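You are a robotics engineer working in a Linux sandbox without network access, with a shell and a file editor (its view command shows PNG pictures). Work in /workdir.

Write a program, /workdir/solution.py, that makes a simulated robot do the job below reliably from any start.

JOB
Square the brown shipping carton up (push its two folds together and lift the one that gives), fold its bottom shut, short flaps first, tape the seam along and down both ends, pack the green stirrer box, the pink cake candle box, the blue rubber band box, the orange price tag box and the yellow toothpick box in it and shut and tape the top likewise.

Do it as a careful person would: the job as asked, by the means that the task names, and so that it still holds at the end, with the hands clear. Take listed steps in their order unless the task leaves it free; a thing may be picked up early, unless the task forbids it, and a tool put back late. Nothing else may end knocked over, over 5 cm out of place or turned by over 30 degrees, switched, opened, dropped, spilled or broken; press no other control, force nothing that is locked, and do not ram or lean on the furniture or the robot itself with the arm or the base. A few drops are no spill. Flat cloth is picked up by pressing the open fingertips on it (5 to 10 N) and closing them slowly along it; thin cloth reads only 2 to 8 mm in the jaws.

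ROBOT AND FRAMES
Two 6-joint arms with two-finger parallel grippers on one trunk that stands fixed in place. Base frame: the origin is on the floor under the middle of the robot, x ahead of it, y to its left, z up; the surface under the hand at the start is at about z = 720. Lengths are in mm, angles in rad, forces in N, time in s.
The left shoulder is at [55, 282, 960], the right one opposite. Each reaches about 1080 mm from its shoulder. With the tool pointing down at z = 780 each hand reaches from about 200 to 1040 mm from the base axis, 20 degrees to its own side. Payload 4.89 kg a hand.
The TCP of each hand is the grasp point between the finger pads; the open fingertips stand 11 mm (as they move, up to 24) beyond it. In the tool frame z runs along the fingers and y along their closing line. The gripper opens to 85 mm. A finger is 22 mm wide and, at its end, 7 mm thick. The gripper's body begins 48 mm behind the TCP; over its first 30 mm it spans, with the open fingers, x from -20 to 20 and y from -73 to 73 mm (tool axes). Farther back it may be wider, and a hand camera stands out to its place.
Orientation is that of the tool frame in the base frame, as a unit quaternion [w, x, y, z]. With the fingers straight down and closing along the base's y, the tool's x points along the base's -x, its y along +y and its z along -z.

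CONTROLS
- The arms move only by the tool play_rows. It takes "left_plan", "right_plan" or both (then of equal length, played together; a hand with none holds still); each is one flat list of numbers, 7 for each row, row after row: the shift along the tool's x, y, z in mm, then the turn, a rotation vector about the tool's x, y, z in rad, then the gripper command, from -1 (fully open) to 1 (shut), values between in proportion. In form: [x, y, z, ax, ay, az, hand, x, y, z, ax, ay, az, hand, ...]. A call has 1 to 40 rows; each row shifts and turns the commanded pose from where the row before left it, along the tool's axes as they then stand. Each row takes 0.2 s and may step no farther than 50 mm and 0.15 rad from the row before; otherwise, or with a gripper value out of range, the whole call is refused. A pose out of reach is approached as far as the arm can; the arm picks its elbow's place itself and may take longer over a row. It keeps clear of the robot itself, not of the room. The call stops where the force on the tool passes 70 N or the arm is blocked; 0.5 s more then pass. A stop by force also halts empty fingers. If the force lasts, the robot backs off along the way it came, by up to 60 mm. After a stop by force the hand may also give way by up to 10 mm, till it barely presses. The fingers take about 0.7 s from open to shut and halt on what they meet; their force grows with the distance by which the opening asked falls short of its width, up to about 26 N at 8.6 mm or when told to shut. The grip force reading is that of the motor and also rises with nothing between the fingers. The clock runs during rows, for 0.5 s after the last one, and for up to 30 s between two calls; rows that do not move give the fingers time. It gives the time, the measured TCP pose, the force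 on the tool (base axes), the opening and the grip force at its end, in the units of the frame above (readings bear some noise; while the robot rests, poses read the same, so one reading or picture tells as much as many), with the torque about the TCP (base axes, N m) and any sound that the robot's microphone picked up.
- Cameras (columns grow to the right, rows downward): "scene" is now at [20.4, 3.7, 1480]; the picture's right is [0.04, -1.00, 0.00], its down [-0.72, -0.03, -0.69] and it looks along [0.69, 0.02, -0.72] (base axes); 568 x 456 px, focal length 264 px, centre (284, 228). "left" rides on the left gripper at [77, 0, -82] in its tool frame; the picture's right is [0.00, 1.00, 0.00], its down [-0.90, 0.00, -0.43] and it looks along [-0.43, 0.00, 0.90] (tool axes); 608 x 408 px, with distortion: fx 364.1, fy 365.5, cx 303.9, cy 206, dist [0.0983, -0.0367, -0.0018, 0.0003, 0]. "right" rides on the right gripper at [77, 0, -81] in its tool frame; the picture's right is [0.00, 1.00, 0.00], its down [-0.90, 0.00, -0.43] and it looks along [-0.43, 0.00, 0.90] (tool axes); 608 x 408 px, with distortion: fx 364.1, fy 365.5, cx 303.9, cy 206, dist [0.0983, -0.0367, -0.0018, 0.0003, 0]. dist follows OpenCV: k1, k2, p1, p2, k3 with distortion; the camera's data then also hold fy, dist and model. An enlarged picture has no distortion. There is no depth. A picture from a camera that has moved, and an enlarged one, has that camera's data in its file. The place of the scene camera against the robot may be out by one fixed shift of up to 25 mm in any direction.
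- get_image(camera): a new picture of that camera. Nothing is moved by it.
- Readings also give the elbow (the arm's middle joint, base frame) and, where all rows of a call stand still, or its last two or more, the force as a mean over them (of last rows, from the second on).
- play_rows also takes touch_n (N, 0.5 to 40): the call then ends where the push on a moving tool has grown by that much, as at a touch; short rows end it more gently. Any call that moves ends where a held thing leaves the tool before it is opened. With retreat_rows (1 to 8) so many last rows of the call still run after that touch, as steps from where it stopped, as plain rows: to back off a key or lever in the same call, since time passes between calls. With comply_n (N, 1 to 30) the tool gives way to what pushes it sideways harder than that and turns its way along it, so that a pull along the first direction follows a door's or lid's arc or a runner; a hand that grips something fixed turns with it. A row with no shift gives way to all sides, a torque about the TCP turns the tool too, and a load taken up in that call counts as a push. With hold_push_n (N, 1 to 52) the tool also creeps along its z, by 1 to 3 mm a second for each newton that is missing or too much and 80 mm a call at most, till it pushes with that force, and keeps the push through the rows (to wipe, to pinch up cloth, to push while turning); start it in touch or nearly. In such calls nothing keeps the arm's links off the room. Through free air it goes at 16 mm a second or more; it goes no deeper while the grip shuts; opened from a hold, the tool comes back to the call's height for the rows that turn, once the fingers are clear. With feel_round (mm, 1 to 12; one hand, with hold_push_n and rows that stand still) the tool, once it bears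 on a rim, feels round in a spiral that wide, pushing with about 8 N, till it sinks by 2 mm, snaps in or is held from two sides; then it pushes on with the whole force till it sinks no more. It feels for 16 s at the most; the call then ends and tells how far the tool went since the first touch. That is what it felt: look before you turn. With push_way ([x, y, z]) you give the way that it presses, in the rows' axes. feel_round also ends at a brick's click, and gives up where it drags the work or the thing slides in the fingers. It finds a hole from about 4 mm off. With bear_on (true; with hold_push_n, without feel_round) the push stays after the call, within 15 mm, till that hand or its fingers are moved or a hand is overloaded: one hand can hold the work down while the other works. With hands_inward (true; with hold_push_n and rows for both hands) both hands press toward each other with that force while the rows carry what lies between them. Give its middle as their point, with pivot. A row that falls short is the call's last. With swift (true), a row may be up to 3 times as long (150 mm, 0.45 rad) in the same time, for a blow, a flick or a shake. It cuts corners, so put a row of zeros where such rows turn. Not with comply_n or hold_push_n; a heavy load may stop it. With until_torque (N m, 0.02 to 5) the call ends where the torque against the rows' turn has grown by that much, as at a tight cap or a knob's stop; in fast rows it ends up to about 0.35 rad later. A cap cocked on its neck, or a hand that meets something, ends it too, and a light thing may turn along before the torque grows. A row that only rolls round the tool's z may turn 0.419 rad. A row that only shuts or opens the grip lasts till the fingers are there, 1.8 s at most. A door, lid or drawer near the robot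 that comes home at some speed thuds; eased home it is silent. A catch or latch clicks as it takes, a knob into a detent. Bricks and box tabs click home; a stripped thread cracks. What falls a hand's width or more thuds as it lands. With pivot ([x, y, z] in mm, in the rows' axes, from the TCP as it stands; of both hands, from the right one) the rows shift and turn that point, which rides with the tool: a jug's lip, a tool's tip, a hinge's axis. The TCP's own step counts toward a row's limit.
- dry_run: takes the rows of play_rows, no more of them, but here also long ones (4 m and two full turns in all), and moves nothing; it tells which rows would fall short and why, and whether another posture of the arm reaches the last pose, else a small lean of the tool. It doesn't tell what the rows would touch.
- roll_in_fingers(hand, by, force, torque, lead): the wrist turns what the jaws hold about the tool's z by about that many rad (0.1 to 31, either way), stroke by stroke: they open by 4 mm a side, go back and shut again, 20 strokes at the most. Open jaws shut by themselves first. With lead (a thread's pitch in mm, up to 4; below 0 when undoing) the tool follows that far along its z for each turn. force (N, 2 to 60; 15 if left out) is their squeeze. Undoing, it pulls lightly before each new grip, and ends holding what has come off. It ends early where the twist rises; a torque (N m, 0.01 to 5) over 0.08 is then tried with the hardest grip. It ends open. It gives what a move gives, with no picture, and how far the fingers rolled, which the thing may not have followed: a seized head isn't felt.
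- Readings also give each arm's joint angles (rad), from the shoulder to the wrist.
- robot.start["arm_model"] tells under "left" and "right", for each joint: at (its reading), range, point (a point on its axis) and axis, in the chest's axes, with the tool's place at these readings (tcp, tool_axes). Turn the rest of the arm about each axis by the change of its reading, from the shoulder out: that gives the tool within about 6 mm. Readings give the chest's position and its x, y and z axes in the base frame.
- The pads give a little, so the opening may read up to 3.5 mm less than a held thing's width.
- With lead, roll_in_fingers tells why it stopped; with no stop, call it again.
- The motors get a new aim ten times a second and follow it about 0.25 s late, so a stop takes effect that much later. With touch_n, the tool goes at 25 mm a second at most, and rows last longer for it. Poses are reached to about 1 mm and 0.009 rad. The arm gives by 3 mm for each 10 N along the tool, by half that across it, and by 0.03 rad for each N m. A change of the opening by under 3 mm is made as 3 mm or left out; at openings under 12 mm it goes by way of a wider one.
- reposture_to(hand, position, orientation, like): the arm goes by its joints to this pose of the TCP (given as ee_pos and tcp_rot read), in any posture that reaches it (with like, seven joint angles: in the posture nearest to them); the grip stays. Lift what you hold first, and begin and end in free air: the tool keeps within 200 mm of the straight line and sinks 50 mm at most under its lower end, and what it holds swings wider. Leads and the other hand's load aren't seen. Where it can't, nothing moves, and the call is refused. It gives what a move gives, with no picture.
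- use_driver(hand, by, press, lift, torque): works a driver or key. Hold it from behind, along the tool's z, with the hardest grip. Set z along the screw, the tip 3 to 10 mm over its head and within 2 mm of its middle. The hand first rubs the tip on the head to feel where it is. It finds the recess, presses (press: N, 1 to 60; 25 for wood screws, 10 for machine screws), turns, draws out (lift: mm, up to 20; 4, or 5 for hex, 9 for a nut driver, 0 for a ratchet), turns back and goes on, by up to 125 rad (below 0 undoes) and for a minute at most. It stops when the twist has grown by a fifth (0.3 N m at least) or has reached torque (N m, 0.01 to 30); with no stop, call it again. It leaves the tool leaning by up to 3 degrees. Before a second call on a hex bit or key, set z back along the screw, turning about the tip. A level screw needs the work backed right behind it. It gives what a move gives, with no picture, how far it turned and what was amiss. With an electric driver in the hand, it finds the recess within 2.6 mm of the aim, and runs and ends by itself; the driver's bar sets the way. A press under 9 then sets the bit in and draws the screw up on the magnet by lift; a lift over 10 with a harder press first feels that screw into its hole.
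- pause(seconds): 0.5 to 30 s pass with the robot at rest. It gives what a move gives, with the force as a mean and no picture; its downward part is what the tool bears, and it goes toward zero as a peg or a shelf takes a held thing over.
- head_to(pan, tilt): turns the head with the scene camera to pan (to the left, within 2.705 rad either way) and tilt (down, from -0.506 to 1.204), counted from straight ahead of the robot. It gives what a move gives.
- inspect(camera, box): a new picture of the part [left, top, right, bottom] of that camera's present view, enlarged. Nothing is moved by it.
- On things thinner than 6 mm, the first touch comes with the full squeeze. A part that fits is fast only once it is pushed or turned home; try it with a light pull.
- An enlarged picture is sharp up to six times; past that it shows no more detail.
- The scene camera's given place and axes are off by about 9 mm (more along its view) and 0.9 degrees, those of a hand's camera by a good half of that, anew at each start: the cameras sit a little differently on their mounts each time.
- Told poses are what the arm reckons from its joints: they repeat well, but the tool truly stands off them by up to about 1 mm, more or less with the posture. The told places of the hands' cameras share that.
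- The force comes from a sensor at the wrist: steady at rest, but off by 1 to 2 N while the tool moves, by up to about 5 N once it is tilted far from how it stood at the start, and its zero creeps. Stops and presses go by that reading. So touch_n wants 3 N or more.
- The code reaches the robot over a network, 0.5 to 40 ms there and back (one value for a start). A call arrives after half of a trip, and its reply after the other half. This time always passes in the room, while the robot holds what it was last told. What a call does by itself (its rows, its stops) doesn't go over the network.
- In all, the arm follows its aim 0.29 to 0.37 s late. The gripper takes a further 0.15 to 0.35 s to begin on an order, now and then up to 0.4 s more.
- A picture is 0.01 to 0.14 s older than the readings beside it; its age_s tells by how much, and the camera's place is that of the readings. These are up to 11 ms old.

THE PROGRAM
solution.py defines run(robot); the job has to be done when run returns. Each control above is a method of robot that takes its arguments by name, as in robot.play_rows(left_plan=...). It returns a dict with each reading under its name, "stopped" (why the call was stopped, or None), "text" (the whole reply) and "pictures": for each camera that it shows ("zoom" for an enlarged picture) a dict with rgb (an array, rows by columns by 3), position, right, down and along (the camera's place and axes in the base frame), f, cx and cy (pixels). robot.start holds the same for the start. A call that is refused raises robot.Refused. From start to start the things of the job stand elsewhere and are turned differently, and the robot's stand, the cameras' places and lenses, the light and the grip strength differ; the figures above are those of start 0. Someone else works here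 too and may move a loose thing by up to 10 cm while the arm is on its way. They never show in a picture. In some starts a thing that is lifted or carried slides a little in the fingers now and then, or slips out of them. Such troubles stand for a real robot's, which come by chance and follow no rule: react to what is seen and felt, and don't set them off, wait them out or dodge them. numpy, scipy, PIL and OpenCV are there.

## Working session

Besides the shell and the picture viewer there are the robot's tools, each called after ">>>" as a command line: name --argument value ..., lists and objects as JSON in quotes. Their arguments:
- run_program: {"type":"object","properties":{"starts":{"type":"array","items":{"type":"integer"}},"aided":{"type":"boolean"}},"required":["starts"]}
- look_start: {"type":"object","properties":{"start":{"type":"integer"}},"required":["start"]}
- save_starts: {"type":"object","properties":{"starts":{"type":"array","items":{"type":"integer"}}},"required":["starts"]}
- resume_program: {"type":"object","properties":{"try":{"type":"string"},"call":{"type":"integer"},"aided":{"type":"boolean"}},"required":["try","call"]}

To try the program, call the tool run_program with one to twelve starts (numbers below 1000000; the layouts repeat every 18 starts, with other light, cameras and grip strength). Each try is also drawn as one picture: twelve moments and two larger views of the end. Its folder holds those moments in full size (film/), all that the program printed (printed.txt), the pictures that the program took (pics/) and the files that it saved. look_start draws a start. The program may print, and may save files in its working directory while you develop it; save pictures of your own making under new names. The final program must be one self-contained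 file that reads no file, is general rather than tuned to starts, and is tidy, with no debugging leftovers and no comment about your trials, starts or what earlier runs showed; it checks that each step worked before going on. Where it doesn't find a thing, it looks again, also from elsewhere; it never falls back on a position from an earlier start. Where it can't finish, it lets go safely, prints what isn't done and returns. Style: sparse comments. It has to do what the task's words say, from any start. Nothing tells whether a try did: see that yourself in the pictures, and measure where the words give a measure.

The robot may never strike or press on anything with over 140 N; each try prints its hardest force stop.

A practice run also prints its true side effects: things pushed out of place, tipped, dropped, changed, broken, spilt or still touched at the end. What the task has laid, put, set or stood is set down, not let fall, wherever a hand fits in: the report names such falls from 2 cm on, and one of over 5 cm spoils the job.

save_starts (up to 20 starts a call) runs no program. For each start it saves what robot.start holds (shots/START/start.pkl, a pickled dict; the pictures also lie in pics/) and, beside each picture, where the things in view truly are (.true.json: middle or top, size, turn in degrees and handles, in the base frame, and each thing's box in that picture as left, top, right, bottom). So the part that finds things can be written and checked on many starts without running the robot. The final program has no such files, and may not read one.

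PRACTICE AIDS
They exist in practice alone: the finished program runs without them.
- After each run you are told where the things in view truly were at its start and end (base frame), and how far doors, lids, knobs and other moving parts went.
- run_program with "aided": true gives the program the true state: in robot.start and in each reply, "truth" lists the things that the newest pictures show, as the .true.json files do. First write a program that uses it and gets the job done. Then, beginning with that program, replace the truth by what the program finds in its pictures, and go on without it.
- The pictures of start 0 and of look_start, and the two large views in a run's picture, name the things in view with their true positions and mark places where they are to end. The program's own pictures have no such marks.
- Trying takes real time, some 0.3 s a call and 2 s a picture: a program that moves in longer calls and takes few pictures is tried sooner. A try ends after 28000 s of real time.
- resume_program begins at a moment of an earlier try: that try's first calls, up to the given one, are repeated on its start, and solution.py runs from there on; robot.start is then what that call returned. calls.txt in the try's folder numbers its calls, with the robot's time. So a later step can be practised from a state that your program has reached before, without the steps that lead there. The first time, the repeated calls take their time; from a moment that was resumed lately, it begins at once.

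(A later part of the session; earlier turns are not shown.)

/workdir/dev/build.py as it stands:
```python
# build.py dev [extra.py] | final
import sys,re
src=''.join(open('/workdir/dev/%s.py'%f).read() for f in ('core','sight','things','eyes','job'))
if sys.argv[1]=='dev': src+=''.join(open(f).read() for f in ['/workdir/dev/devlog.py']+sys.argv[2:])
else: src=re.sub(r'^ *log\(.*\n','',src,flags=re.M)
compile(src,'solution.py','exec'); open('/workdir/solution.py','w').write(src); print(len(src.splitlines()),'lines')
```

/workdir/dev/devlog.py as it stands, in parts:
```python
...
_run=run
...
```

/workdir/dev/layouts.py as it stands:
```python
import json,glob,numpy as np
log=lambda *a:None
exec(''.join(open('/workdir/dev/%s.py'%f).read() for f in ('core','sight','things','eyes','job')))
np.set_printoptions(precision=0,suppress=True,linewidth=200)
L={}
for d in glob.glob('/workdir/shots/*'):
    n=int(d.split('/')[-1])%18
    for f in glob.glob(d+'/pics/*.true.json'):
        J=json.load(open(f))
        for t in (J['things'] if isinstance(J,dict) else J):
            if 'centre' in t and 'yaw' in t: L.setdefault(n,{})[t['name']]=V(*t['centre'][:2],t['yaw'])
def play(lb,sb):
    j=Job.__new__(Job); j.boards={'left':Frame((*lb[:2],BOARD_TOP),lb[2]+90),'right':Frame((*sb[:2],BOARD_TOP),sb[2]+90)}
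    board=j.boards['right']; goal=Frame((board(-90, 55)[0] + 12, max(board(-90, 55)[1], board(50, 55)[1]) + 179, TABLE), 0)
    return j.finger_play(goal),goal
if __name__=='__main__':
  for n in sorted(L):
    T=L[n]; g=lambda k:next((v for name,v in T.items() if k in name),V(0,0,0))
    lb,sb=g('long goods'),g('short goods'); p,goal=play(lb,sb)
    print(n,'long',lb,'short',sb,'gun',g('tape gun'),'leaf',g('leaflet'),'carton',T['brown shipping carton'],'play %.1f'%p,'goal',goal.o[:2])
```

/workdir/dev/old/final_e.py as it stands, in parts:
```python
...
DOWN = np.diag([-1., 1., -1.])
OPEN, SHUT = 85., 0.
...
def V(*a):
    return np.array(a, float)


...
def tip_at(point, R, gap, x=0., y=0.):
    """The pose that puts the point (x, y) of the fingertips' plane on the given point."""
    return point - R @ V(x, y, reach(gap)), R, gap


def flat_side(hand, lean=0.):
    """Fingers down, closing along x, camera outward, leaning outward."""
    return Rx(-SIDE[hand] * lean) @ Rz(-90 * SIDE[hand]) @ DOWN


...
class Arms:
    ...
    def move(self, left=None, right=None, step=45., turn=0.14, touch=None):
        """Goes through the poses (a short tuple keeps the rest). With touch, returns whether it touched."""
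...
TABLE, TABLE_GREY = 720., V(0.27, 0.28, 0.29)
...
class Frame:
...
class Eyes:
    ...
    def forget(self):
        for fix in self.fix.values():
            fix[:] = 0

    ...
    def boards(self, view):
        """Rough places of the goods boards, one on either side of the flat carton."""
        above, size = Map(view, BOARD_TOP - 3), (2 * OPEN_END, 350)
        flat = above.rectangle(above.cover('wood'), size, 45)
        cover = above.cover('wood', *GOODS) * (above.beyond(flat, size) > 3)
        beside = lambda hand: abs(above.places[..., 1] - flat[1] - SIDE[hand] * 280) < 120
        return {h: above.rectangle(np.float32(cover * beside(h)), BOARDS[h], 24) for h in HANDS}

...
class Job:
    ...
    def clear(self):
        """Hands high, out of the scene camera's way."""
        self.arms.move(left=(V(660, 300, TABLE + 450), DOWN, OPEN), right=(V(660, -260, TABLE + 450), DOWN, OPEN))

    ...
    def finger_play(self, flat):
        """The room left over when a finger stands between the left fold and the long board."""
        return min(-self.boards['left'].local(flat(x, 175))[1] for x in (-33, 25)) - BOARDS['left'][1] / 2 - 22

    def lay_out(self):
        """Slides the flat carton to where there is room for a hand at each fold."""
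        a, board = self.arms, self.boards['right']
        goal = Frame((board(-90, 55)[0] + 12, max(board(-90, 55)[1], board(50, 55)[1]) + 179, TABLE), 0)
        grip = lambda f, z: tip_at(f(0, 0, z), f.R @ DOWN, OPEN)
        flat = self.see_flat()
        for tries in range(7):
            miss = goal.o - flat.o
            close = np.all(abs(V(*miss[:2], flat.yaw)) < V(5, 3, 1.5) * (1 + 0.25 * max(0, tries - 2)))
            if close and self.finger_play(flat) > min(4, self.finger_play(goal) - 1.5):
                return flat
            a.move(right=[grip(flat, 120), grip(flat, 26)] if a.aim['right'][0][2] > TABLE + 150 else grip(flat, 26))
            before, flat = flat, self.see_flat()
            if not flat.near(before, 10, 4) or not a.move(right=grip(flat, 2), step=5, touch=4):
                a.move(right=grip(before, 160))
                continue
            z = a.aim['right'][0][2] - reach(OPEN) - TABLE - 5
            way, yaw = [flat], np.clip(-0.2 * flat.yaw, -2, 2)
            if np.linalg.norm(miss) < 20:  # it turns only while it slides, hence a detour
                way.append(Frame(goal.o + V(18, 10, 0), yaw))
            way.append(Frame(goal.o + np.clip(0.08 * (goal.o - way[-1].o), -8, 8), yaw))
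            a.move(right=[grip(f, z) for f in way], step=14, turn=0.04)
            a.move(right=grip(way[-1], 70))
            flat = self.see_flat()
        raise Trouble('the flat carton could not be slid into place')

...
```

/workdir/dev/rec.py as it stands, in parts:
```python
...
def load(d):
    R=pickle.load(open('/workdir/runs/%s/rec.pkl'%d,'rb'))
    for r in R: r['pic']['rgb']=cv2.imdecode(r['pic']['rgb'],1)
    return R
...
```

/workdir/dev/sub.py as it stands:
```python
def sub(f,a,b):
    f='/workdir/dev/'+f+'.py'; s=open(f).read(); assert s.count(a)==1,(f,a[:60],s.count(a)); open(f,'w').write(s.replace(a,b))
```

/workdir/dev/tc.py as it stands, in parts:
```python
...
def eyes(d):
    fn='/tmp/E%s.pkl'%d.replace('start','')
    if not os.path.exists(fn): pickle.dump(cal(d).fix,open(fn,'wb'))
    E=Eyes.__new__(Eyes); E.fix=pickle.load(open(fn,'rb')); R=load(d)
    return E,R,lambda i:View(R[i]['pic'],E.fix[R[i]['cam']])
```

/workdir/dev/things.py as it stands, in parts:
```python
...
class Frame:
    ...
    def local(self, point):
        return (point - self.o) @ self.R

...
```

```bash
cd /workdir && cat > /tmp/ed.py <<'E'
exec(open('/workdir/dev/sub.py').read())
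sub('job','''        grip = lambda f, z: tip_at(f(0, 0, z), f.R @ DOWN, OPEN)
''','''        goal.o[1] += min(0, self.finger_play(goal) - 9)  # where room is short, the carton eases the short board aside
        grip = lambda f, z: tip_at(f(0, 0, z), f.R @ DOWN, OPEN)
''')
E
python3 /tmp/ed.py && cat > dev/x17.py <<'E'
# dev only: narrows the room between the boards before the job
NOTES=False
_survey=Job.survey
def survey(job):
    _survey(job); a=job.arms; b=job.boards['right']
    goal=Frame((b(-90,55)[0]+12,max(b(-90,55)[1],b(50,55)[1])+179,TABLE),0); play=job.finger_play(goal)
    rng=np.random.default_rng(int(abs(a.robot.start['left_ee_pos'][0])*10)); by=play+rng.uniform(2,12)
    at=lambda y,z: tip_at(V(*b(0,y)[:2],TABLE+z),flat_side('right',3),50.,-11)
    job.clear(); a.move(right=[at(-66,200),at(-66,30)]); a.move(right=at(-66,4),step=6); a.move(right=at(-55+by,4),step=3); a.move(right=[at(-64+by,4),at(-64+by,200)],step=15)
    job.eyes.forget(); _survey(job); b=job.boards['right']
    goal=Frame((b(-90,55)[0]+12,max(b(-90,55)[1],b(50,55)[1])+179,TABLE),0); print('play %.1f -> %.1f, yaw %.1f'%(play,job.finger_play(goal),b.yaw))
Job.survey=survey
class Done(BaseException): pass
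def MAIN(robot):
    if SHORT:
        def stop(job): raise Done
        Job.shut=stop
    try: _run(robot)
    except Done: print('stood up')
SHORT=True
E
python3 dev/build.py dev dev/x17.py; python3 -c "print([(n,n%18) for n in (8007,8014,8025,8016,8000,8003,8008)])"
```

```text
1745 lines
[(8007, 15), (8014, 4), (8025, 15), (8016, 6), (8000, 8), (8003, 11), (8008, 16)]
```

>>> run_program --starts '[8007,8014,8016,8000,8003,8011]' --aided true

```text
start 8007: the program ran to its end; ended at 147 s after 102 calls; force stops 0; side effects: none; picture: runs/080_start8007/film.png
truly, at the start (base frame, mm): brown shipping carton middle [762.0, -97.0, 722.0], turned -96.0 degrees; green stirrer box middle [609.0, 152.0, 747.0], turned -104.0 degrees; brown shipping carton inside top [718.0, -93.0, 793.0], turned -96.0 degrees; pink cake candle box middle [707.0, 113.0, 745.0], turned -88.0 degrees; blue rubber band box middle [745.0, -402.0, 749.0], turned -95.0 degrees; orange price tag box middle [789.0, 110.0, 746.0], turned -95.0 degrees; yellow toothpick box middle [655.0, -398.0, 747.0], turned -89.0 degrees; short goods board middle [703.0, -401.0, 726.0], turned -92.0 degrees; brown shipping carton right bottom flap middle [663.0, -263.0, 724.0], turned to -0.0 degrees (shut 90.0, open 0.0); brown shipping carton back bottom flap middle [662.0, -228.0, 731.0], turned to 0.0 degrees (shut 90.0, open 0.0); brown shipping carton right wall middle [745.0, -272.0, 724.0], turned to 2.0 degrees (shut 90.0, open 0.0); brown shipping carton back wall middle [748.0, -237.0, 731.0], turned to 178.0 degrees (shut 90.0, open 0.0); long goods board middle [747.0, 112.0, 730.0], turned -92.0 degrees; red tape gun middle [760.0, -573.0, 749.0], turned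 10.0 degrees; brown shipping carton right top flap middle [827.0, -280.0, 724.0], turned to -0.0 degrees (shut 90.0, open 0.0); brown shipping carton back top flap middle [834.0, -245.0, 731.0], turned to 0.0 degrees (shut 90.0, open 0.0)
truly, at the end (base frame, mm): brown shipping carton middle [688.0, -46.0, 841.0], turned -179.0 degrees; green stirrer box middle [609.0, 152.0, 747.0], turned -104.0 degrees; brown shipping carton inside top [689.0, -118.0, 886.0], turned -179.0 degrees; pink cake candle box middle [707.0, 113.0, 745.0], turned -88.0 degrees; blue rubber band box middle [745.0, -393.0, 749.0], turned -91.0 degrees; orange price tag box middle [789.0, 110.0, 746.0], turned -95.0 degrees; yellow toothpick box middle [657.0, -395.0, 747.0], turned -86.0 degrees; brown shipping carton back bottom flap middle [686.0, -190.0, 928.0], turned to -0.0 degrees (shut 90.0, open 0.0); brown shipping carton front bottom flap middle [688.0, -46.0, 928.0], turned to 0.1 degrees (shut 90.0, open 0.0); brown shipping carton back wall middle [686.0, -190.0, 841.0], turned to 91.7 degrees (shut 90.0, open 0.0); brown shipping carton right bottom flap middle [581.0, -119.0, 924.0], turned to 0.2 degrees (shut 90.0, open 0.0); short goods board middle [704.0, -393.0, 726.0], turned -89.0 degrees; long goods board middle [747.0, 112.0, 730.0], turned -92.0 degrees; brown shipping carton right wall middle [580.0, -119.0, 841.0], turned to 88.3 degrees (shut 90.0, open 0.0); brown shipping carton front top flap middle [688.0, -47.0, 755.0], turned to 0.9 degrees (shut 90.0, open 0.0); brown shipping carton back top flap middle [686.0, -190.0, 755.0], turned to -0.0 degrees (shut 90.0, open 0.0)
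truly, parts that move: brown shipping carton right bottom flap turns from 90 (shut) to 0 (open) degrees: -0 at the start, -0 to 0.2 on the way, 0.2 at the end; brown shipping carton back bottom flap turns from 90 (shut) to 0 (open) degrees: 0 at the start, 0 to 0 on the way, -0 at the end; brown shipping carton right wall turns from 90 (shut) to 0 (open) degrees: 2 at the start, 2 to 134.9 on the way, 88.3 at the end; brown shipping carton back wall turns from 90 (shut) to 0 (open) degrees: 178 at the start, 45.1 to 178 on the way, 91.7 at the end; brown shipping carton right top flap turns from 90 (shut) to 0 (open) degrees: -0 at the start, -0 to -0 on the way, 0 at the end; brown shipping carton back top flap turns from 90 (shut) to 0 (open) degrees: 0 at the start, 0 to 0 on the way, -0 at the end; brown shipping carton left bottom flap turns from 90 (shut) to 0 (open) degrees: 0 at the start, 0 to 0 on the way, 0 at the end; brown shipping carton left wall turns from 90 (shut) to 0 (open) degrees: 2 at the start, 2 to 134.9 on the way, 88.3 at the end
play 8.0 -> -6.2, yaw -2.1
stood up

start 8014: the program ran to its end; ended at 144 s after 101 calls; force stops 0; side effects: goods right was pushed out of place; picture: runs/080_start8014/film.png
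truly, at the start (base frame, mm): green stirrer box middle [709.0, 123.0, 747.0], turned -94.0 degrees; brown shipping carton inside top [805.0, -96.0, 793.0], turned -93.0 degrees; pink cake candle box middle [794.0, 120.0, 745.0], turned -88.0 degrees; blue rubber band box middle [828.0, -400.0, 749.0], turned -95.0 degrees; orange price tag box middle [875.0, 71.0, 746.0], turned -115.0 degrees; yellow toothpick box middle [739.0, -396.0, 747.0], turned -89.0 degrees; short goods board middle [787.0, -398.0, 726.0], turned -92.0 degrees; brown shipping carton right bottom flap middle [756.0, -269.0, 724.0], turned to -0.0 degrees (shut 90.0, open 0.0); brown shipping carton back bottom flap middle [754.0, -234.0, 731.0], turned to 0.0 degrees (shut 90.0, open 0.0); brown shipping carton back wall middle [841.0, -239.0, 731.0], turned to 178.0 degrees (shut 90.0, open 0.0); long goods board middle [834.0, 118.0, 730.0], turned -92.0 degrees; red tape gun middle [849.0, -576.0, 749.0], turned 4.0 degrees; brown shipping carton front bottom flap middle [763.0, -94.0, 722.0], turned to 0.0 degrees (shut 90.0, open 0.0); brown shipping carton left bottom flap middle [769.0, -59.0, 728.0], turned to 0.0 degrees (shut 90.0, open 0.0)
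truly, at the end (base frame, mm): brown shipping carton middle [746.0, -46.0, 841.0], turned -179.0 degrees; green stirrer box middle [709.0, 123.0, 747.0], turned -94.0 degrees; brown shipping carton inside top [747.0, -118.0, 886.0], turned -179.0 degrees; pink cake candle box middle [794.0, 120.0, 745.0], turned -88.0 degrees; blue rubber band box middle [795.0, -341.0, 749.0], turned -118.0 degrees; orange price tag box middle [875.0, 71.0, 746.0], turned -115.0 degrees; yellow toothpick box middle [716.0, -313.0, 747.0], turned -110.0 degrees; brown shipping carton front bottom flap middle [746.0, -46.0, 928.0], turned to 0.1 degrees (shut 90.0, open 0.0); brown shipping carton back bottom flap middle [747.0, -190.0, 928.0], turned to 0.0 degrees (shut 90.0, open 0.0); brown shipping carton back wall middle [747.0, -190.0, 841.0], turned to 90.5 degrees (shut 90.0, open 0.0); short goods board middle [759.0, -323.0, 726.0], turned -114.0 degrees; brown shipping carton right bottom flap middle [640.0, -119.0, 924.0], turned to 0.1 degrees (shut 90.0, open 0.0); brown shipping carton left bottom flap middle [854.0, -117.0, 924.0], turned to 0.0 degrees (shut 90.0, open 0.0); long goods board middle [834.0, 118.0, 730.0], turned -92.0 degrees; brown shipping carton back top flap middle [747.0, -190.0, 755.0], turned to 0.0 degrees (shut 90.0, open 0.0); brown shipping carton front top flap middle [746.0, -46.0, 755.0], turned to 0.1 degrees (shut 90.0, open 0.0)
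truly, parts that move: brown shipping carton right bottom flap turns from 90 (shut) to 0 (open) degrees: -0 at the start, -0 to 0.1 on the way, 0.1 at the end; brown shipping carton back bottom flap turns from 90 (shut) to 0 (open) degrees: 0 at the start, 0 to 0 on the way, 0 at the end; brown shipping carton back wall turns from 90 (shut) to 0 (open) degrees: 178 at the start, 45 to 178 on the way, 90.5 at the end; brown shipping carton front bottom flap turns from 90 (shut) to 0 (open) degrees: 0 at the start, 0 to 0.1 on the way, 0.1 at the end; brown shipping carton left bottom flap turns from 90 (shut) to 0 (open) degrees: 0 at the start, 0 to 0 on the way, 0 at the end; brown shipping carton left wall turns from 90 (shut) to 0 (open) degrees: 2 at the start, 2 to 135 on the way, 89.5 at the end; brown shipping carton back top flap turns from 90 (shut) to 0 (open) degrees: 0 at the start, 0 to 0 on the way, 0 at the end; brown shipping carton right wall turns from 90 (shut) to 0 (open) degrees: 2 at the start, 2 to 89.8 on the way, 89.5 at the end
play 10.2 -> -7.7, yaw -1.5
stood up

start 8016: the program ran to its end; ended at 138 s after 93 calls; force stops 0; side effects: none; picture: runs/080_start8016/film.png
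truly, at the start (base frame, mm): brown shipping carton middle [703.0, -7.0, 722.0], turned -96.0 degrees; green stirrer box middle [615.0, 234.0, 747.0], turned 109.0 degrees; brown shipping carton inside top [659.0, -2.0, 793.0], turned -96.0 degrees; pink cake candle box middle [697.0, 256.0, 745.0], turned -86.0 degrees; blue rubber band box middle [747.0, -319.0, 749.0], turned -90.0 degrees; orange price tag box middle [774.0, 188.0, 746.0], turned 87.0 degrees; yellow toothpick box middle [657.0, -324.0, 747.0], turned -84.0 degrees; short goods board middle [705.0, -321.0, 726.0], turned -87.0 degrees; red tape gun middle [760.0, -473.0, 749.0], turned 10.0 degrees; brown shipping carton left bottom flap middle [625.0, 37.0, 728.0], turned to 0.0 degrees (shut 90.0, open 0.0); long goods board middle [752.0, 211.0, 730.0], turned -86.0 degrees; brown shipping carton right wall middle [683.0, -181.0, 724.0], turned to 2.0 degrees (shut 90.0, open 0.0); brown shipping carton right top flap middle [765.0, -190.0, 724.0], turned to -0.0 degrees (shut 90.0, open 0.0); brown shipping carton front bottom flap middle [617.0, 3.0, 722.0], turned to 0.0 degrees (shut 90.0, open 0.0); brown shipping carton back wall middle [687.0, -146.0, 731.0], turned to 178.0 degrees (shut 90.0, open 0.0); brown shipping carton back top flap middle [773.0, -156.0, 731.0], turned to 0.0 degrees (shut 90.0, open 0.0)
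truly, at the end (base frame, mm): brown shipping carton middle [688.0, 13.0, 841.0], turned -180.0 degrees; green stirrer box middle [615.0, 234.0, 747.0], turned 109.0 degrees; brown shipping carton inside top [688.0, -58.0, 886.0], turned -180.0 degrees; pink cake candle box middle [697.0, 256.0, 745.0], turned -86.0 degrees; blue rubber band box middle [747.0, -309.0, 749.0], turned -92.0 degrees; orange price tag box middle [774.0, 188.0, 746.0], turned 87.0 degrees; yellow toothpick box middle [659.0, -311.0, 747.0], turned -86.0 degrees; brown shipping carton front bottom flap middle [688.0, 13.0, 928.0], turned to 0.1 degrees (shut 90.0, open 0.0); brown shipping carton back bottom flap middle [690.0, -130.0, 928.0], turned to -0.0 degrees (shut 90.0, open 0.0); brown shipping carton back wall middle [690.0, -130.0, 841.0], turned to 89.6 degrees (shut 90.0, open 0.0); brown shipping carton right bottom flap middle [582.0, -59.0, 924.0], turned to 0.2 degrees (shut 90.0, open 0.0); short goods board middle [706.0, -309.0, 726.0], turned -89.0 degrees; long goods board middle [752.0, 211.0, 730.0], turned -86.0 degrees; brown shipping carton right wall middle [582.0, -59.0, 841.0], turned to 90.4 degrees (shut 90.0, open 0.0); brown shipping carton front top flap middle [688.0, 13.0, 755.0], turned to 0.0 degrees (shut 90.0, open 0.0); brown shipping carton back top flap middle [690.0, -130.0, 755.0], turned to 0.0 degrees (shut 90.0, open 0.0)
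truly, parts that move: brown shipping carton left bottom flap turns from 90 (shut) to 0 (open) degrees: 0 at the start, 0 to 0 on the way, 0 at the end; brown shipping carton right wall turns from 90 (shut) to 0 (open) degrees: 2 at the start, 2 to 134.6 on the way, 90.4 at the end; brown shipping carton right top flap turns from 90 (shut) to 0 (open) degrees: -0 at the start, -0 to 0.2 on the way, 0.2 at the end; brown shipping carton front bottom flap turns from 90 (shut) to 0 (open) degrees: 0 at the start, 0 to 0.1 on the way, 0.1 at the end; brown shipping carton back wall turns from 90 (shut) to 0 (open) degrees: 178 at the start, 45.4 to 178 on the way, 89.6 at the end; brown shipping carton back top flap turns from 90 (shut) to 0 (open) degrees: 0 at the start, 0 to 0 on the way, 0 at the end; brown shipping carton left wall turns from 90 (shut) to 0 (open) degrees: 2 at the start, 2 to 134.6 on the way, 90.4 at the end; brown shipping carton right bottom flap turns from 90 (shut) to 0 (open) degrees: -0 at the start, -0 to 0.2 on the way, 0.2 at the end
play 13.3 -> -0.6, yaw -0.8
stood up

start 8000: the program ran to its end; ended at 138 s after 93 calls; force stops 0; side effects: none; picture: runs/080_start8000/film.png
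truly, at the start (base frame, mm): brown shipping carton middle [812.0, -48.0, 722.0], turned -99.0 degrees; green stirrer box middle [661.0, 172.0, 747.0], turned -95.0 degrees; brown shipping carton inside top [768.0, -40.0, 793.0], turned -99.0 degrees; pink cake candle box middle [745.0, 168.0, 745.0], turned -89.0 degrees; blue rubber band box middle [816.0, -357.0, 749.0], turned -97.0 degrees; orange price tag box middle [826.0, 216.0, 746.0], turned 113.0 degrees; yellow toothpick box middle [726.0, -352.0, 747.0], turned -91.0 degrees; brown shipping carton right bottom flap middle [703.0, -207.0, 724.0], turned to -0.0 degrees (shut 90.0, open 0.0); brown shipping carton back bottom flap middle [704.0, -172.0, 731.0], turned to 0.0 degrees (shut 90.0, open 0.0); brown shipping carton back wall middle [789.0, -186.0, 731.0], turned to 178.0 degrees (shut 90.0, open 0.0); short goods board middle [774.0, -355.0, 726.0], turned -94.0 degrees; brown shipping carton front bottom flap middle [726.0, -34.0, 722.0], turned to 0.0 degrees (shut 90.0, open 0.0); brown shipping carton back top flap middle [875.0, -199.0, 731.0], turned to 0.0 degrees (shut 90.0, open 0.0); brown shipping carton left bottom flap middle [736.0, 0.0, 728.0], turned to 0.0 degrees (shut 90.0, open 0.0); long goods board middle [785.0, 166.0, 730.0], turned -93.0 degrees; brown shipping carton left wall middle [817.0, -13.0, 728.0], turned to 2.0 degrees (shut 90.0, open 0.0)
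truly, at the end (base frame, mm): brown shipping carton middle [701.0, -24.0, 841.0], turned -180.0 degrees; green stirrer box middle [661.0, 172.0, 747.0], turned -95.0 degrees; brown shipping carton inside top [701.0, -96.0, 886.0], turned -180.0 degrees; pink cake candle box middle [745.0, 168.0, 745.0], turned -89.0 degrees; blue rubber band box middle [816.0, -343.0, 749.0], turned -93.0 degrees; orange price tag box middle [826.0, 216.0, 746.0], turned 113.0 degrees; yellow toothpick box middle [727.0, -343.0, 747.0], turned -87.0 degrees; brown shipping carton back bottom flap middle [701.0, -168.0, 928.0], turned to -0.0 degrees (shut 90.0, open 0.0); brown shipping carton front bottom flap middle [701.0, -24.0, 928.0], turned to 0.2 degrees (shut 90.0, open 0.0); brown shipping carton back wall middle [701.0, -168.0, 841.0], turned to 90.1 degrees (shut 90.0, open 0.0); brown shipping carton right bottom flap middle [594.0, -96.0, 924.0], turned to 0.3 degrees (shut 90.0, open 0.0); short goods board middle [775.0, -342.0, 726.0], turned -90.0 degrees; long goods board middle [785.0, 166.0, 730.0], turned -93.0 degrees; brown shipping carton left bottom flap middle [807.0, -96.0, 924.0], turned to 0.0 degrees (shut 90.0, open 0.0); brown shipping carton front top flap middle [701.0, -24.0, 755.0], turned to 0.3 degrees (shut 90.0, open 0.0); brown shipping carton back top flap middle [701.0, -167.0, 755.0], turned to 0.0 degrees (shut 90.0, open 0.0)
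truly, parts that move: brown shipping carton right bottom flap turns from 90 (shut) to 0 (open) degrees: -0 at the start, -0 to 0.3 on the way, 0.3 at the end; brown shipping carton back bottom flap turns from 90 (shut) to 0 (open) degrees: 0 at the start, 0 to 0 on the way, -0 at the end; brown shipping carton back wall turns from 90 (shut) to 0 (open) degrees: 178 at the start, 45.6 to 178 on the way, 90.1 at the end; brown shipping carton front bottom flap turns from 90 (shut) to 0 (open) degrees: 0 at the start, 0 to 0.2 on the way, 0.2 at the end; brown shipping carton back top flap turns from 90 (shut) to 0 (open) degrees: 0 at the start, 0 to 0 on the way, 0 at the end; brown shipping carton left bottom flap turns from 90 (shut) to 0 (open) degrees: 0 at the start, 0 to 0 on the way, 0 at the end; brown shipping carton left wall turns from 90 (shut) to 0 (open) degrees: 2 at the start, 2 to 134.4 on the way, 89.9 at the end; brown shipping carton right wall turns from 90 (shut) to 0 (open) degrees: 2 at the start, 2 to 134.4 on the way, 89.9 at the end
play 12.2 -> -2.4, yaw -2.1
stood up

start 8003: the program ran to its end; ended at 139 s after 94 calls; force stops 0; side effects: none; picture: runs/080_start8003/film.png
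truly, at the start (base frame, mm): green stirrer box middle [672.0, 233.0, 747.0], turned -99.0 degrees; brown shipping carton inside top [735.0, 2.0, 793.0], turned -90.0 degrees; pink cake candle box middle [756.0, 223.0, 745.0], turned -93.0 degrees; blue rubber band box middle [810.0, -313.0, 749.0], turned -100.0 degrees; orange price tag box middle [861.0, 296.0, 744.0], turned -93.0 degrees; yellow toothpick box middle [721.0, -302.0, 747.0], turned -94.0 degrees; short goods board middle [768.0, -308.0, 726.0], turned -97.0 degrees; brown shipping carton right bottom flap middle [698.0, -173.0, 724.0], turned to -0.0 degrees (shut 90.0, open 0.0); brown shipping carton right wall middle [780.0, -173.0, 724.0], turned to 2.0 degrees (shut 90.0, open 0.0); brown shipping carton back bottom flap middle [694.0, -138.0, 731.0], turned to 0.0 degrees (shut 90.0, open 0.0); brown shipping carton back wall middle [780.0, -138.0, 731.0], turned to 178.0 degrees (shut 90.0, open 0.0); brown shipping carton right top flap middle [862.0, -173.0, 724.0], turned to -0.0 degrees (shut 90.0, open 0.0); red tape gun middle [808.0, -478.0, 749.0], turned 11.0 degrees; brown shipping carton back top flap middle [866.0, -138.0, 731.0], turned to 0.0 degrees (shut 90.0, open 0.0); lid front flap middle [431.0, 642.0, 644.0], turned to 16.5 degrees (shut 74.0, open 0.0); lid front flap middle [432.0, 640.0, 639.0], turned to 9.6 degrees (shut 74.0, open 0.0)
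truly, at the end (base frame, mm): brown shipping carton middle [705.0, 31.0, 841.0], turned -179.0 degrees; green stirrer box middle [672.0, 233.0, 747.0], turned -99.0 degrees; brown shipping carton inside top [706.0, -40.0, 886.0], turned -179.0 degrees; pink cake candle box middle [756.0, 223.0, 745.0], turned -93.0 degrees; blue rubber band box middle [809.0, -283.0, 749.0], turned -93.0 degrees; orange price tag box middle [861.0, 296.0, 744.0], turned -93.0 degrees; yellow toothpick box middle [721.0, -283.0, 747.0], turned -86.0 degrees; brown shipping carton front bottom flap middle [705.0, 31.0, 928.0], turned to 0.1 degrees (shut 90.0, open 0.0); brown shipping carton back bottom flap middle [700.0, -112.0, 928.0], turned to -0.0 degrees (shut 90.0, open 0.0); brown shipping carton back wall middle [700.0, -112.0, 841.0], turned to 93.1 degrees (shut 90.0, open 0.0); brown shipping carton right bottom flap middle [596.0, -42.0, 924.0], turned to 0.1 degrees (shut 90.0, open 0.0); short goods board middle [768.0, -282.0, 726.0], turned -90.0 degrees; brown shipping carton left bottom flap middle [809.0, -39.0, 924.0], turned to 0.0 degrees (shut 90.0, open 0.0); long goods board middle [796.0, 218.0, 730.0], turned -97.0 degrees; brown shipping carton front top flap middle [705.0, 30.0, 755.0], turned to 1.7 degrees (shut 90.0, open 0.0); brown shipping carton back top flap middle [700.0, -112.0, 755.0], turned to -0.0 degrees (shut 90.0, open 0.0)
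truly, parts that move: brown shipping carton right bottom flap turns from 90 (shut) to 0 (open) degrees: -0 at the start, -0 to 0.1 on the way, 0.1 at the end; brown shipping carton right wall turns from 90 (shut) to 0 (open) degrees: 2 at the start, 2 to 89.3 on the way, 86.9 at the end; brown shipping carton back bottom flap turns from 90 (shut) to 0 (open) degrees: 0 at the start, 0 to 0 on the way, -0 at the end; brown shipping carton back wall turns from 90 (shut) to 0 (open) degrees: 178 at the start, 45.1 to 178 on the way, 93.1 at the end; brown shipping carton right top flap turns from 90 (shut) to 0 (open) degrees: -0 at the start, -0 to 0.1 on the way, 0.1 at the end; brown shipping carton back top flap turns from 90 (shut) to 0 (open) degrees: 0 at the start, 0 to 0 on the way, -0 at the end; lid front flap turns from 74 (shut) to 0 (open) degrees: 16.5 at the start, 16.5 to 16.5 on the way, 16.5 at the end; lid front flap turns from 74 (shut) to 0 (open) degrees: 9.6 at the start, 9.6 to 9.6 on the way, 9.6 at the end
play 17.0 -> 1.8, yaw -0.1
stood up

start 8011: the program ran to its end; ended at 144 s after 93 calls; force stops 0; side effects: none; picture: runs/080_start8011/film.png
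truly, at the start (base frame, mm): brown shipping carton middle [808.0, -48.0, 722.0], turned -91.0 degrees; green stirrer box middle [722.0, 189.0, 747.0], turned -95.0 degrees; brown shipping carton inside top [764.0, -47.0, 793.0], turned -91.0 degrees; pink cake candle box middle [807.0, 184.0, 745.0], turned -89.0 degrees; blue rubber band box middle [836.0, -373.0, 749.0], turned -100.0 degrees; orange price tag box middle [950.0, 115.0, 746.0], turned 2.0 degrees; yellow toothpick box middle [747.0, -362.0, 747.0], turned -94.0 degrees; brown shipping carton right bottom flap middle [723.0, -222.0, 724.0], turned to -0.0 degrees (shut 90.0, open 0.0); short goods board middle [795.0, -368.0, 726.0], turned -97.0 degrees; brown shipping carton back bottom flap middle [719.0, -186.0, 731.0], turned to 0.0 degrees (shut 90.0, open 0.0); brown shipping carton back wall middle [806.0, -188.0, 731.0], turned to 178.0 degrees (shut 90.0, open 0.0); brown shipping carton back top flap middle [892.0, -190.0, 731.0], turned to 0.0 degrees (shut 90.0, open 0.0); red tape gun middle [843.0, -517.0, 749.0], turned 3.0 degrees; brown shipping carton left bottom flap middle [727.0, -11.0, 728.0], turned to 0.0 degrees (shut 90.0, open 0.0); brown shipping carton front bottom flap middle [722.0, -47.0, 722.0], turned to 0.0 degrees (shut 90.0, open 0.0); brown shipping carton left wall middle [809.0, -13.0, 728.0], turned to 2.0 degrees (shut 90.0, open 0.0)
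truly, at the end (base frame, mm): brown shipping carton middle [748.0, -6.0, 841.0], turned -180.0 degrees; green stirrer box middle [722.0, 189.0, 747.0], turned -95.0 degrees; brown shipping carton inside top [748.0, -78.0, 886.0], turned -180.0 degrees; pink cake candle box middle [807.0, 184.0, 745.0], turned -89.0 degrees; blue rubber band box middle [837.0, -323.0, 749.0], turned -91.0 degrees; orange price tag box middle [950.0, 115.0, 746.0], turned 2.0 degrees; yellow toothpick box middle [750.0, -325.0, 747.0], turned -85.0 degrees; brown shipping carton back bottom flap middle [748.0, -150.0, 928.0], turned to -0.0 degrees (shut 90.0, open 0.0); brown shipping carton front bottom flap middle [748.0, -7.0, 928.0], turned to 0.1 degrees (shut 90.0, open 0.0); brown shipping carton back wall middle [748.0, -150.0, 841.0], turned to 90.5 degrees (shut 90.0, open 0.0); short goods board middle [796.0, -323.0, 726.0], turned -88.0 degrees; brown shipping carton right bottom flap middle [641.0, -79.0, 924.0], turned to 0.2 degrees (shut 90.0, open 0.0); brown shipping carton left bottom flap middle [855.0, -78.0, 924.0], turned to 0.0 degrees (shut 90.0, open 0.0); long goods board middle [846.0, 181.0, 730.0], turned -93.0 degrees; brown shipping carton back top flap middle [748.0, -150.0, 755.0], turned to -0.0 degrees (shut 90.0, open 0.0); brown shipping carton front top flap middle [748.0, -7.0, 755.0], turned to 0.2 degrees (shut 90.0, open 0.0)
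truly, parts that move: brown shipping carton right bottom flap turns from 90 (shut) to 0 (open) degrees: -0 at the start, -0 to 0.2 on the way, 0.2 at the end; brown shipping carton back bottom flap turns from 90 (shut) to 0 (open) degrees: 0 at the start, 0 to 0 on the way, -0 at the end; brown shipping carton back wall turns from 90 (shut) to 0 (open) degrees: 178 at the start, 45.5 to 178 on the way, 90.5 at the end; brown shipping carton back top flap turns from 90 (shut) to 0 (open) degrees: 0 at the start, 0 to 0 on the way, -0 at the end; brown shipping carton left bottom flap turns from 90 (shut) to 0 (open) degrees: 0 at the start, 0 to 0 on the way, 0 at the end; brown shipping carton front bottom flap turns from 90 (shut) to 0 (open) degrees: 0 at the start, 0 to 0.1 on the way, 0.1 at the end; brown shipping carton left wall turns from 90 (shut) to 0 (open) degrees: 2 at the start, 2 to 134.5 on the way, 89.5 at the end; brown shipping carton left top flap turns from 90 (shut) to 0 (open) degrees: 0 at the start, 0 to 0 on the way, 0 at the end
play 37.7 -> -1.3, yaw 0.3
stood up
```

```bash
cd /workdir && cut -c1-170 runs/080_start8014/log.txt | sed -n 4,40p; python3 - <<'E'
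import sys; sys.path.insert(0,'/workdir/dev'); import rec, cv2, numpy as np
R=rec.load('080_start8014'); ims=[]
for r in R:
    if 'flat' in r['tag'] or 'carton' in r['tag']:
        T={t['name']:t for t in r['truth']}
        print(round(r['t']),r['tag'],[(k[:8],T[k]['centre'],T[k]['yaw']) for k in ('short goods board','brown shipping carton') if k in T])
        ims.append(cv2.resize(r['pic']['rgb'],(400,300)))
ims=ims[-9:]; ims+=[ims[0]*0]*(9-len(ims))
cv2.imwrite('/tmp/m.png',np.vstack([np.hstack(ims[i:i+3]) for i in (0,3,6)])[...,::-1])
E
```

```text
40 rough {'left': array([836., 148.,  -3.]), 'right': array([ 792., -356.,   -3.])}
51 calibrated [ 833.8  119.2   -1.8  788.2 -378.4   -1.5   20.3    1.2   10.4   -5.4    6.1  -13.8    2.3   -3.1   -4.4   -0.7   -8.3    1.2    5.     1.3   -2.3   10.4  
51 survey 646.0 -118.0 (array([ 847.8, -574.9,  749. ]), np.float64(3.4132838073210223))
51 flat [ 842.7 -149.    -1.2] 0.82
61 flat [ 842.6 -148.8   -1.2] 0.70
63 STOP stopped in row 5 (right hand): the force on the tool changed by as muc ['right'] [0.2 0.3 0.3] [ 0.  -0.1  0.3]
67 flat [ 716.6 -153.8    5.2] 0.71
69 flat [ 716.4 -154.     5.2] 0.71
71 STOP stopped in row 5 (right hand): the force on the tool changed by as muc ['right'] [-0.1  1.  -0.1] [-0.4  0.3  1.5]
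74 flat [ 712.2 -155.3    0.3] 0.69
75 flat [ 712.  -155.1    0.3] 0.70
78 STOP stopped in row 5 (right hand): the force on the tool changed by as muc ['right'] [-0.3  0.5  0.3] [-0.1  0.3  1. ]
80 flat [ 713.8 -157.5    1. ] 0.70
84 flat [ 714.  -157.3    1. ] 0.84
87 STOP stopped in row 6 (left hand): the force on the tool changed by as much ['left'] [0.5 0.6 0.9] [-0.1 -0.1 -0.1]
87 floor -0.01 177.7 7.4
90 push [-0.8 29.4  3.7] [ -3.2 -30.9  10.2]
92 opened 12.0 [ 1.9 26.6  3.7] [ -2.6 -25.7  10. ] 
94 opened 40.0 [0.5 4.9 1.7] [ 0.8 -9.2  6.7] 
96 opened 100.0 [0.  0.6 6.1] [-0.1  0.2 -0.4] 
100 alone [-0.2  0.7  6.3] 
101 STOP stopped in row 6 (right hand): the force on the tool changed by as muc ['right'] [0.3 1.1 0.8] [-0.1  0.3  0.4]
102 top 0.29 [-0.2  1.   0.2] [-1.8 -0.4  5.8] 
104 right alone [-1.9 -0.7  6. ] 
105 over 103.8 0.50 [-1.3  0.3  5.2] 
106 over 107.6 0.56 [-1.3 -0.2  5.2] 
106 over 111.3 0.62 [-1.3 -0.4  4.3] 
107 over 115.1 0.41 [-1.6 -0.8  4.5] 
108 over 118.9 0.26 [ 0.1 -0.3  3.3] 
109 over 122.7 -0.25 [-0.1 -1.3  3.6] 
110 over 126.4 -0.67 [-0.5  0.4  0.6] 
110 over 130.2 -1.4 [0.7 0.4 0.9] 
111 over 134.0 -2.1 [-0.4 -1.4  4.5] 
123 back [-2.1 -0.1 10.1] 
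124 rest 
128 carton [ 715.2 -130.4    1.2    1.5] 0.84
134 squeeze [-0.3 12.8  2.1] [-0.2 -9.7  0.4]
51 table<flat<see_flat [('short go', [787.0, -378.0, 726.0], -91.0), ('brown sh', [844.0, -79.0, 722.0], -91.0)]
51 flat<see_flat<lay_out [('short go', [787.0, -378.0, 726.0], -91.0), ('brown sh', [844.0, -79.0, 722.0], -91.0)]
61 table<flat<see_flat [('brown sh', [844.0, -79.0, 722.0], -91.0)]
61 flat<see_flat<lay_out [('brown sh', [844.0, -79.0, 722.0], -91.0)]
67 table<flat<see_flat [('brown sh', [711.0, -84.0, 722.0], -85.0)]
67 flat<see_flat<lay_out [('brown sh', [711.0, -84.0, 722.0], -85.0)]
69 table<flat<see_flat [('brown sh', [711.0, -84.0, 722.0], -85.0)]
69 flat<see_flat<lay_out [('brown sh', [711.0, -84.0, 722.0], -85.0)]
74 table<flat<see_flat [('brown sh', [712.0, -85.0, 722.0], -90.0)]
74 flat<see_flat<lay_out [('brown sh', [712.0, -85.0, 722.0], -90.0)]
75 table<flat<see_flat [('brown sh', [712.0, -85.0, 722.0], -90.0)]
75 flat<see_flat<lay_out [('brown sh', [712.0, -85.0, 722.0], -90.0)]
80 table<flat<see_flat [('brown sh', [713.0, -88.0, 722.0], -89.0)]
80 flat<see_flat<lay_out [('brown sh', [713.0, -88.0, 722.0], -89.0)]
84 table<flat<push_open [('short go', [785.0, -386.0, 726.0], -88.0), ('brown sh', [713.0, -88.0, 722.0], -89.0)]
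84 flat<push_open<square_up [('short go', [785.0, -386.0, 726.0], -88.0), ('brown sh', [713.0, -88.0, 722.0], -89.0)]
128 carton<see_carton<square_up [('short go', [759.0, -323.0, 726.0], -114.0), ('brown sh', [712.0, -57.0, 828.0], -89.0)]
144 carton<see_carton<see_standing [('short go', [759.0, -323.0, 726.0], -114.0), ('brown sh', [746.0, -46.0, 841.0], -179.0)]
```

View /tmp/m.png

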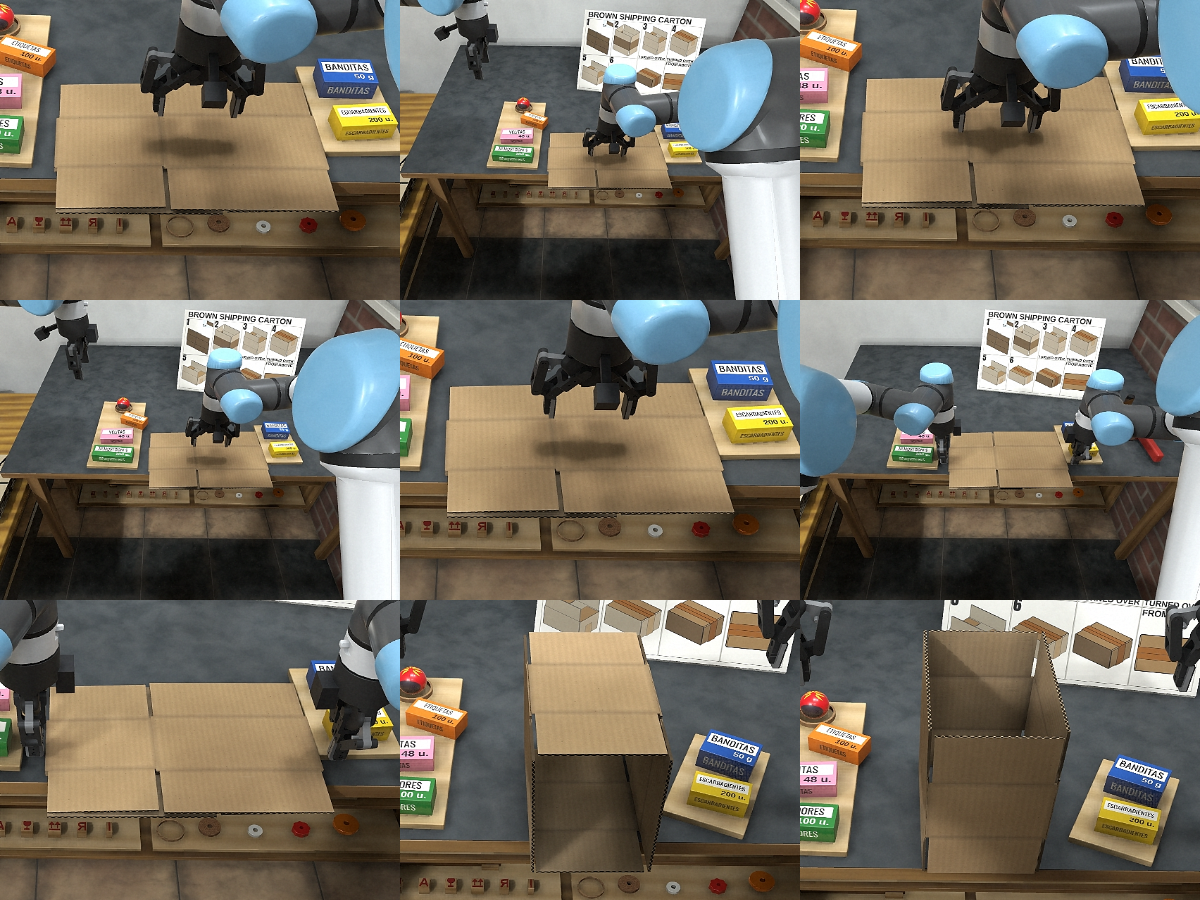

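```bash
cd /workdir && for d in runs/080_*; do echo $d; grep -h " push \| opened \| back " $d/log.txt | cut -c1-90 | tr '\n' '|'; echo; done; ls runs/080_start8014/film; python3 - <<'E'
from PIL import Image
import glob
fs=sorted(glob.glob('/workdir/runs/080_start8014/film/*'))
ims=[Image.open(f) for f in fs[6:10]]; print(ims[0].size)
w,h=ims[0].size
m=Image.new('RGB',(1200,900))
for i,im in enumerate(ims): m.paste(im.resize((600,450)),(600*(i%2),450*(i//2)))
m.save('/tmp/m.png')
E
```

```text
runs/080_start8000
83 push [ 0.7 27.1  3.6] [ -1.1 -29.4   1.3]|85 opened 12.0 [ 1.2 29.1  2.4] [ -1.6 -29.6   0.5] |87 opened 40.0 [0.6 4.6 2.2] [-0.6 -5.1  0.5] |90 opened 100.0 [1.2 0.4 5.3] [-0.6 -0.6 -2.2] |117 back [ 0.7 -0.6  4.8] |
runs/080_start8003
84 push [ 0.8 29.9  3.5] [ -1.9 -31.6   0.9]|85 opened 12.0 [ 0.7 27.4  3.1] [ -1.4 -27.7  -0.3] |87 opened 40.0 [-0.1  5.4  2. ] [-0.3 -5.4 -0.3] |90 opened 100.0 [-0.2  1.3  4.2] [ 0.3  1.  -0.7] |117 back [1.5 0.8 6.6] |
runs/080_start8007
92 push [ 0.4 30.3  5. ] [ -1.8 -33.4   2. ]|94 opened 12.0 [ 2.3 28.4  3.8] [ -1.  -31.    0.5] |96 opened 40.0 [0.6 6.4 2.6] [ 0.1 -7.2 -1.3] |99 opened 100.0 [-0.9  0.3  4.2] [-1.1 -0.2 -2.1] |125 back [ 0.1 -0.6  5.4] |
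runs/080_start8011
88 push [-0.3 28.1  2.4] [ -1.  -29.5   1.8]|90 opened 12.0 [ 1.6 25.9  3.4] [ -0.7 -25.1   1. ] |92 opened 40.0 [-0.4  4.2  1.8] [-0.4 -4.1  0.5] |95 opened 100.0 [-0.9  0.1  6.8] [-0.5 -2.3 -1.8] |122 back [ 0.3 -1.8  2.9] |
runs/080_start8014
90 push [-0.8 29.4  3.7] [ -3.2 -30.9  10.2]|92 opened 12.0 [ 1.9 26.6  3.7] [ -2.6 -25.7  10. ] |94 opened 40.0 [0.5 4.9 1.7] [ 0.8 -9.2  6.7] |96 opened 100.0 [0.  0.6 6.1] [-0.1  0.2 -0.4] |123 back [-2.1 -0.1 10.1] |
runs/080_start8016
82 push [ 2.3 28.8  1.5] [ -1.8 -31.7   1.9]|84 opened 12.0 [ 2.2 27.7  3.6] [ -2.5 -29.1  -0.6] |86 opened 40.0 [0.2 3.9 1.2] [-0.8 -4.3 -0.1] |89 opened 100.0 [0.3 0.5 6.2] [ 0.3 -0.5 -2. ] |116 back [ 0.9 -0.2  2.9] |
00_0s.png
01_8s.png
02_25s.png
03_37s.png
04_50s.png
05_63s.png
06_79s.png
07_90s.png
08_102s.png
09_120s.png
10_137s.png
11_144s.png
(640, 400)
```

View /tmp/m.png

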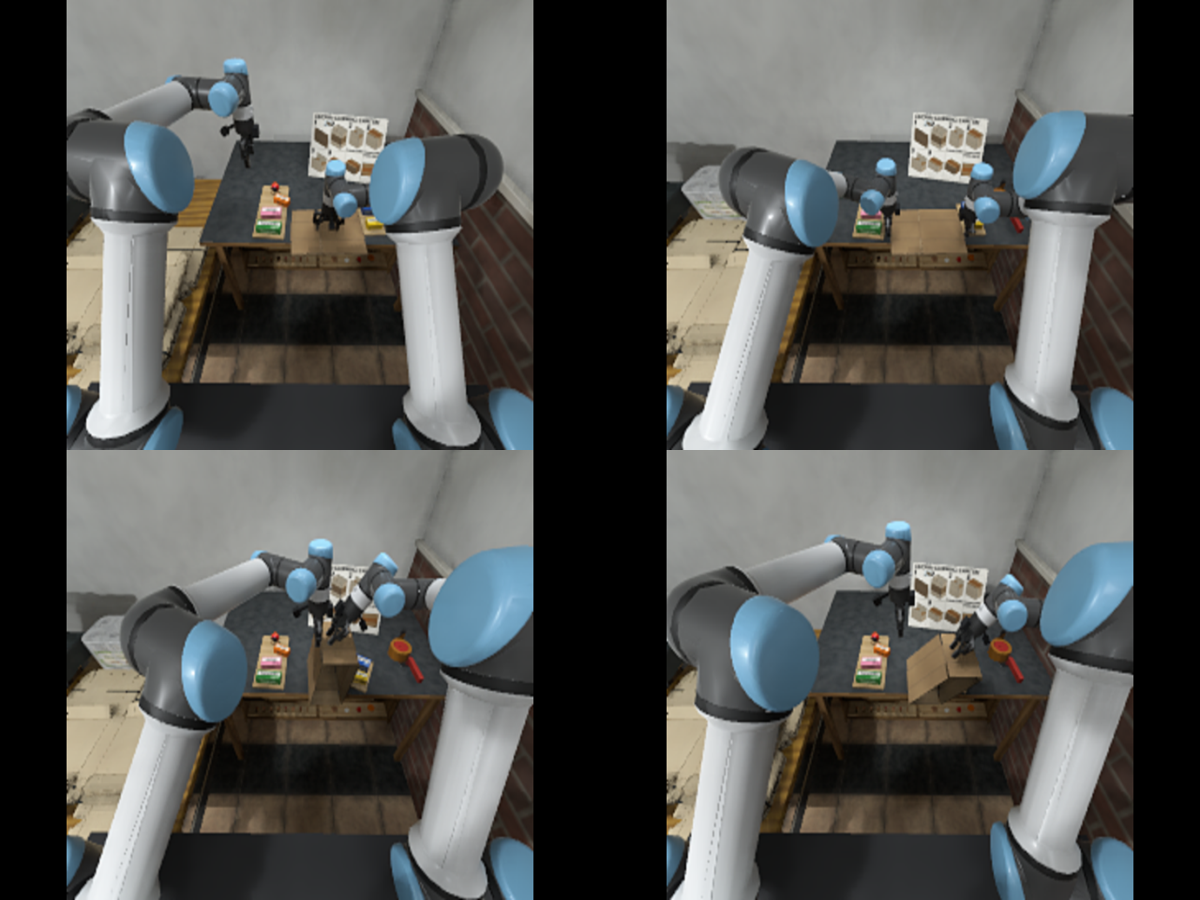

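```bash
cd /workdir && cat > /tmp/cl.py <<'E'
import glob,re
exec(open('/workdir/dev/layouts.py').read().split("L={}")[0])
nums=lambda l:[float(v) for v in re.findall(r'-?\d+\.?\d*',l)]
rows=[]
for f in sorted(glob.glob('/workdir/runs/0[4-8]*/log.txt')):
    L=open(f).read().splitlines()
    ip=[i for i,l in enumerate(L) if ' push [' in l and 'roll' not in l]; c=[l for l in L if ' calibrated ' in l]
    if not ip or not c: continue
    fl=[l for l in L[:ip[0]] if ' flat [' in l]
    if len(fl)<2: continue
    b=nums(c[-1])[4:7]; x=nums(fl[-2])[1:4]; F=nums(L[ip[0]])[4:7]
    B=Frame((*b[:2],0),b[2]); fl=Frame((*x[:2],0),x[2])
    rows.append((-90-B.local(fl(-32,-194))[0],F[2],F[0],x[2],b[2],f.split('/')[-2]))
rows.sort(); print(len(rows))
for r in rows[:14]: print('%.1f Fz %.1f Fx %.1f yaw %.1f board %.1f %s'%r)
print(np.percentile([r[0] for r in rows],[5,25,50,75,95]))
for r in sorted(rows,key=lambda r:-r[1])[:6]: print('%.1f Fz %.1f Fx %.1f yaw %.1f board %.1f %s'%r)
E
python3 /tmp/cl.py
```

```text
90
-102.9 Fz 0.0 Fx -2.3 yaw -3.5 board -2.6 043_start1624
10.2 Fz 3.1 Fx -2.0 yaw 1.4 board 6.0 065_start6159
10.9 Fz 5.3 Fx -2.6 yaw 1.1 board -2.7 065_start6179
13.4 Fz 1.8 Fx -1.7 yaw 0.4 board -2.5 056_start3064
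13.7 Fz 10.2 Fx -3.2 yaw 1.0 board -1.5 080_start8014
13.8 Fz 2.0 Fx -2.2 yaw 0.6 board -7.3 073_start8003
14.6 Fz 0.2 Fx -1.1 yaw 0.7 board 1.1 073_start8009
15.4 Fz 2.6 Fx -1.8 yaw -0.1 board -7.3 074_start8011
15.8 Fz -0.5 Fx -1.4 yaw 0.7 board -3.6 070_start8001
16.0 Fz 2.5 Fx -1.4 yaw 0.2 board -7.4 073_start8011
16.1 Fz 2.4 Fx -1.8 yaw -0.5 board -7.4 070_start8011
16.1 Fz 2.4 Fx -2.5 yaw 0.0 board -3.9 044_start1809
16.4 Fz 2.0 Fx -1.8 yaw 0.5 board -2.1 080_start8007
16.5 Fz 2.7 Fx -2.9 yaw 0.1 board -6.5 046_start1922
[14. 18. 19. 20. 22.]
13.7 Fz 10.2 Fx -3.2 yaw 1.0 board -1.5 080_start8014
10.9 Fz 5.3 Fx -2.6 yaw 1.1 board -2.7 065_start6179
17.6 Fz 4.7 Fx -2.3 yaw -0.8 board -2.6 065_start6120
19.5 Fz 4.7 Fx -3.4 yaw -0.1 board -2.8 074_start8010
22.0 Fz 4.7 Fx -3.1 yaw -0.5 board -2.8 044_start1733
18.9 Fz 4.4 Fx -2.3 yaw 0.0 board 6.1 044_start1695
```

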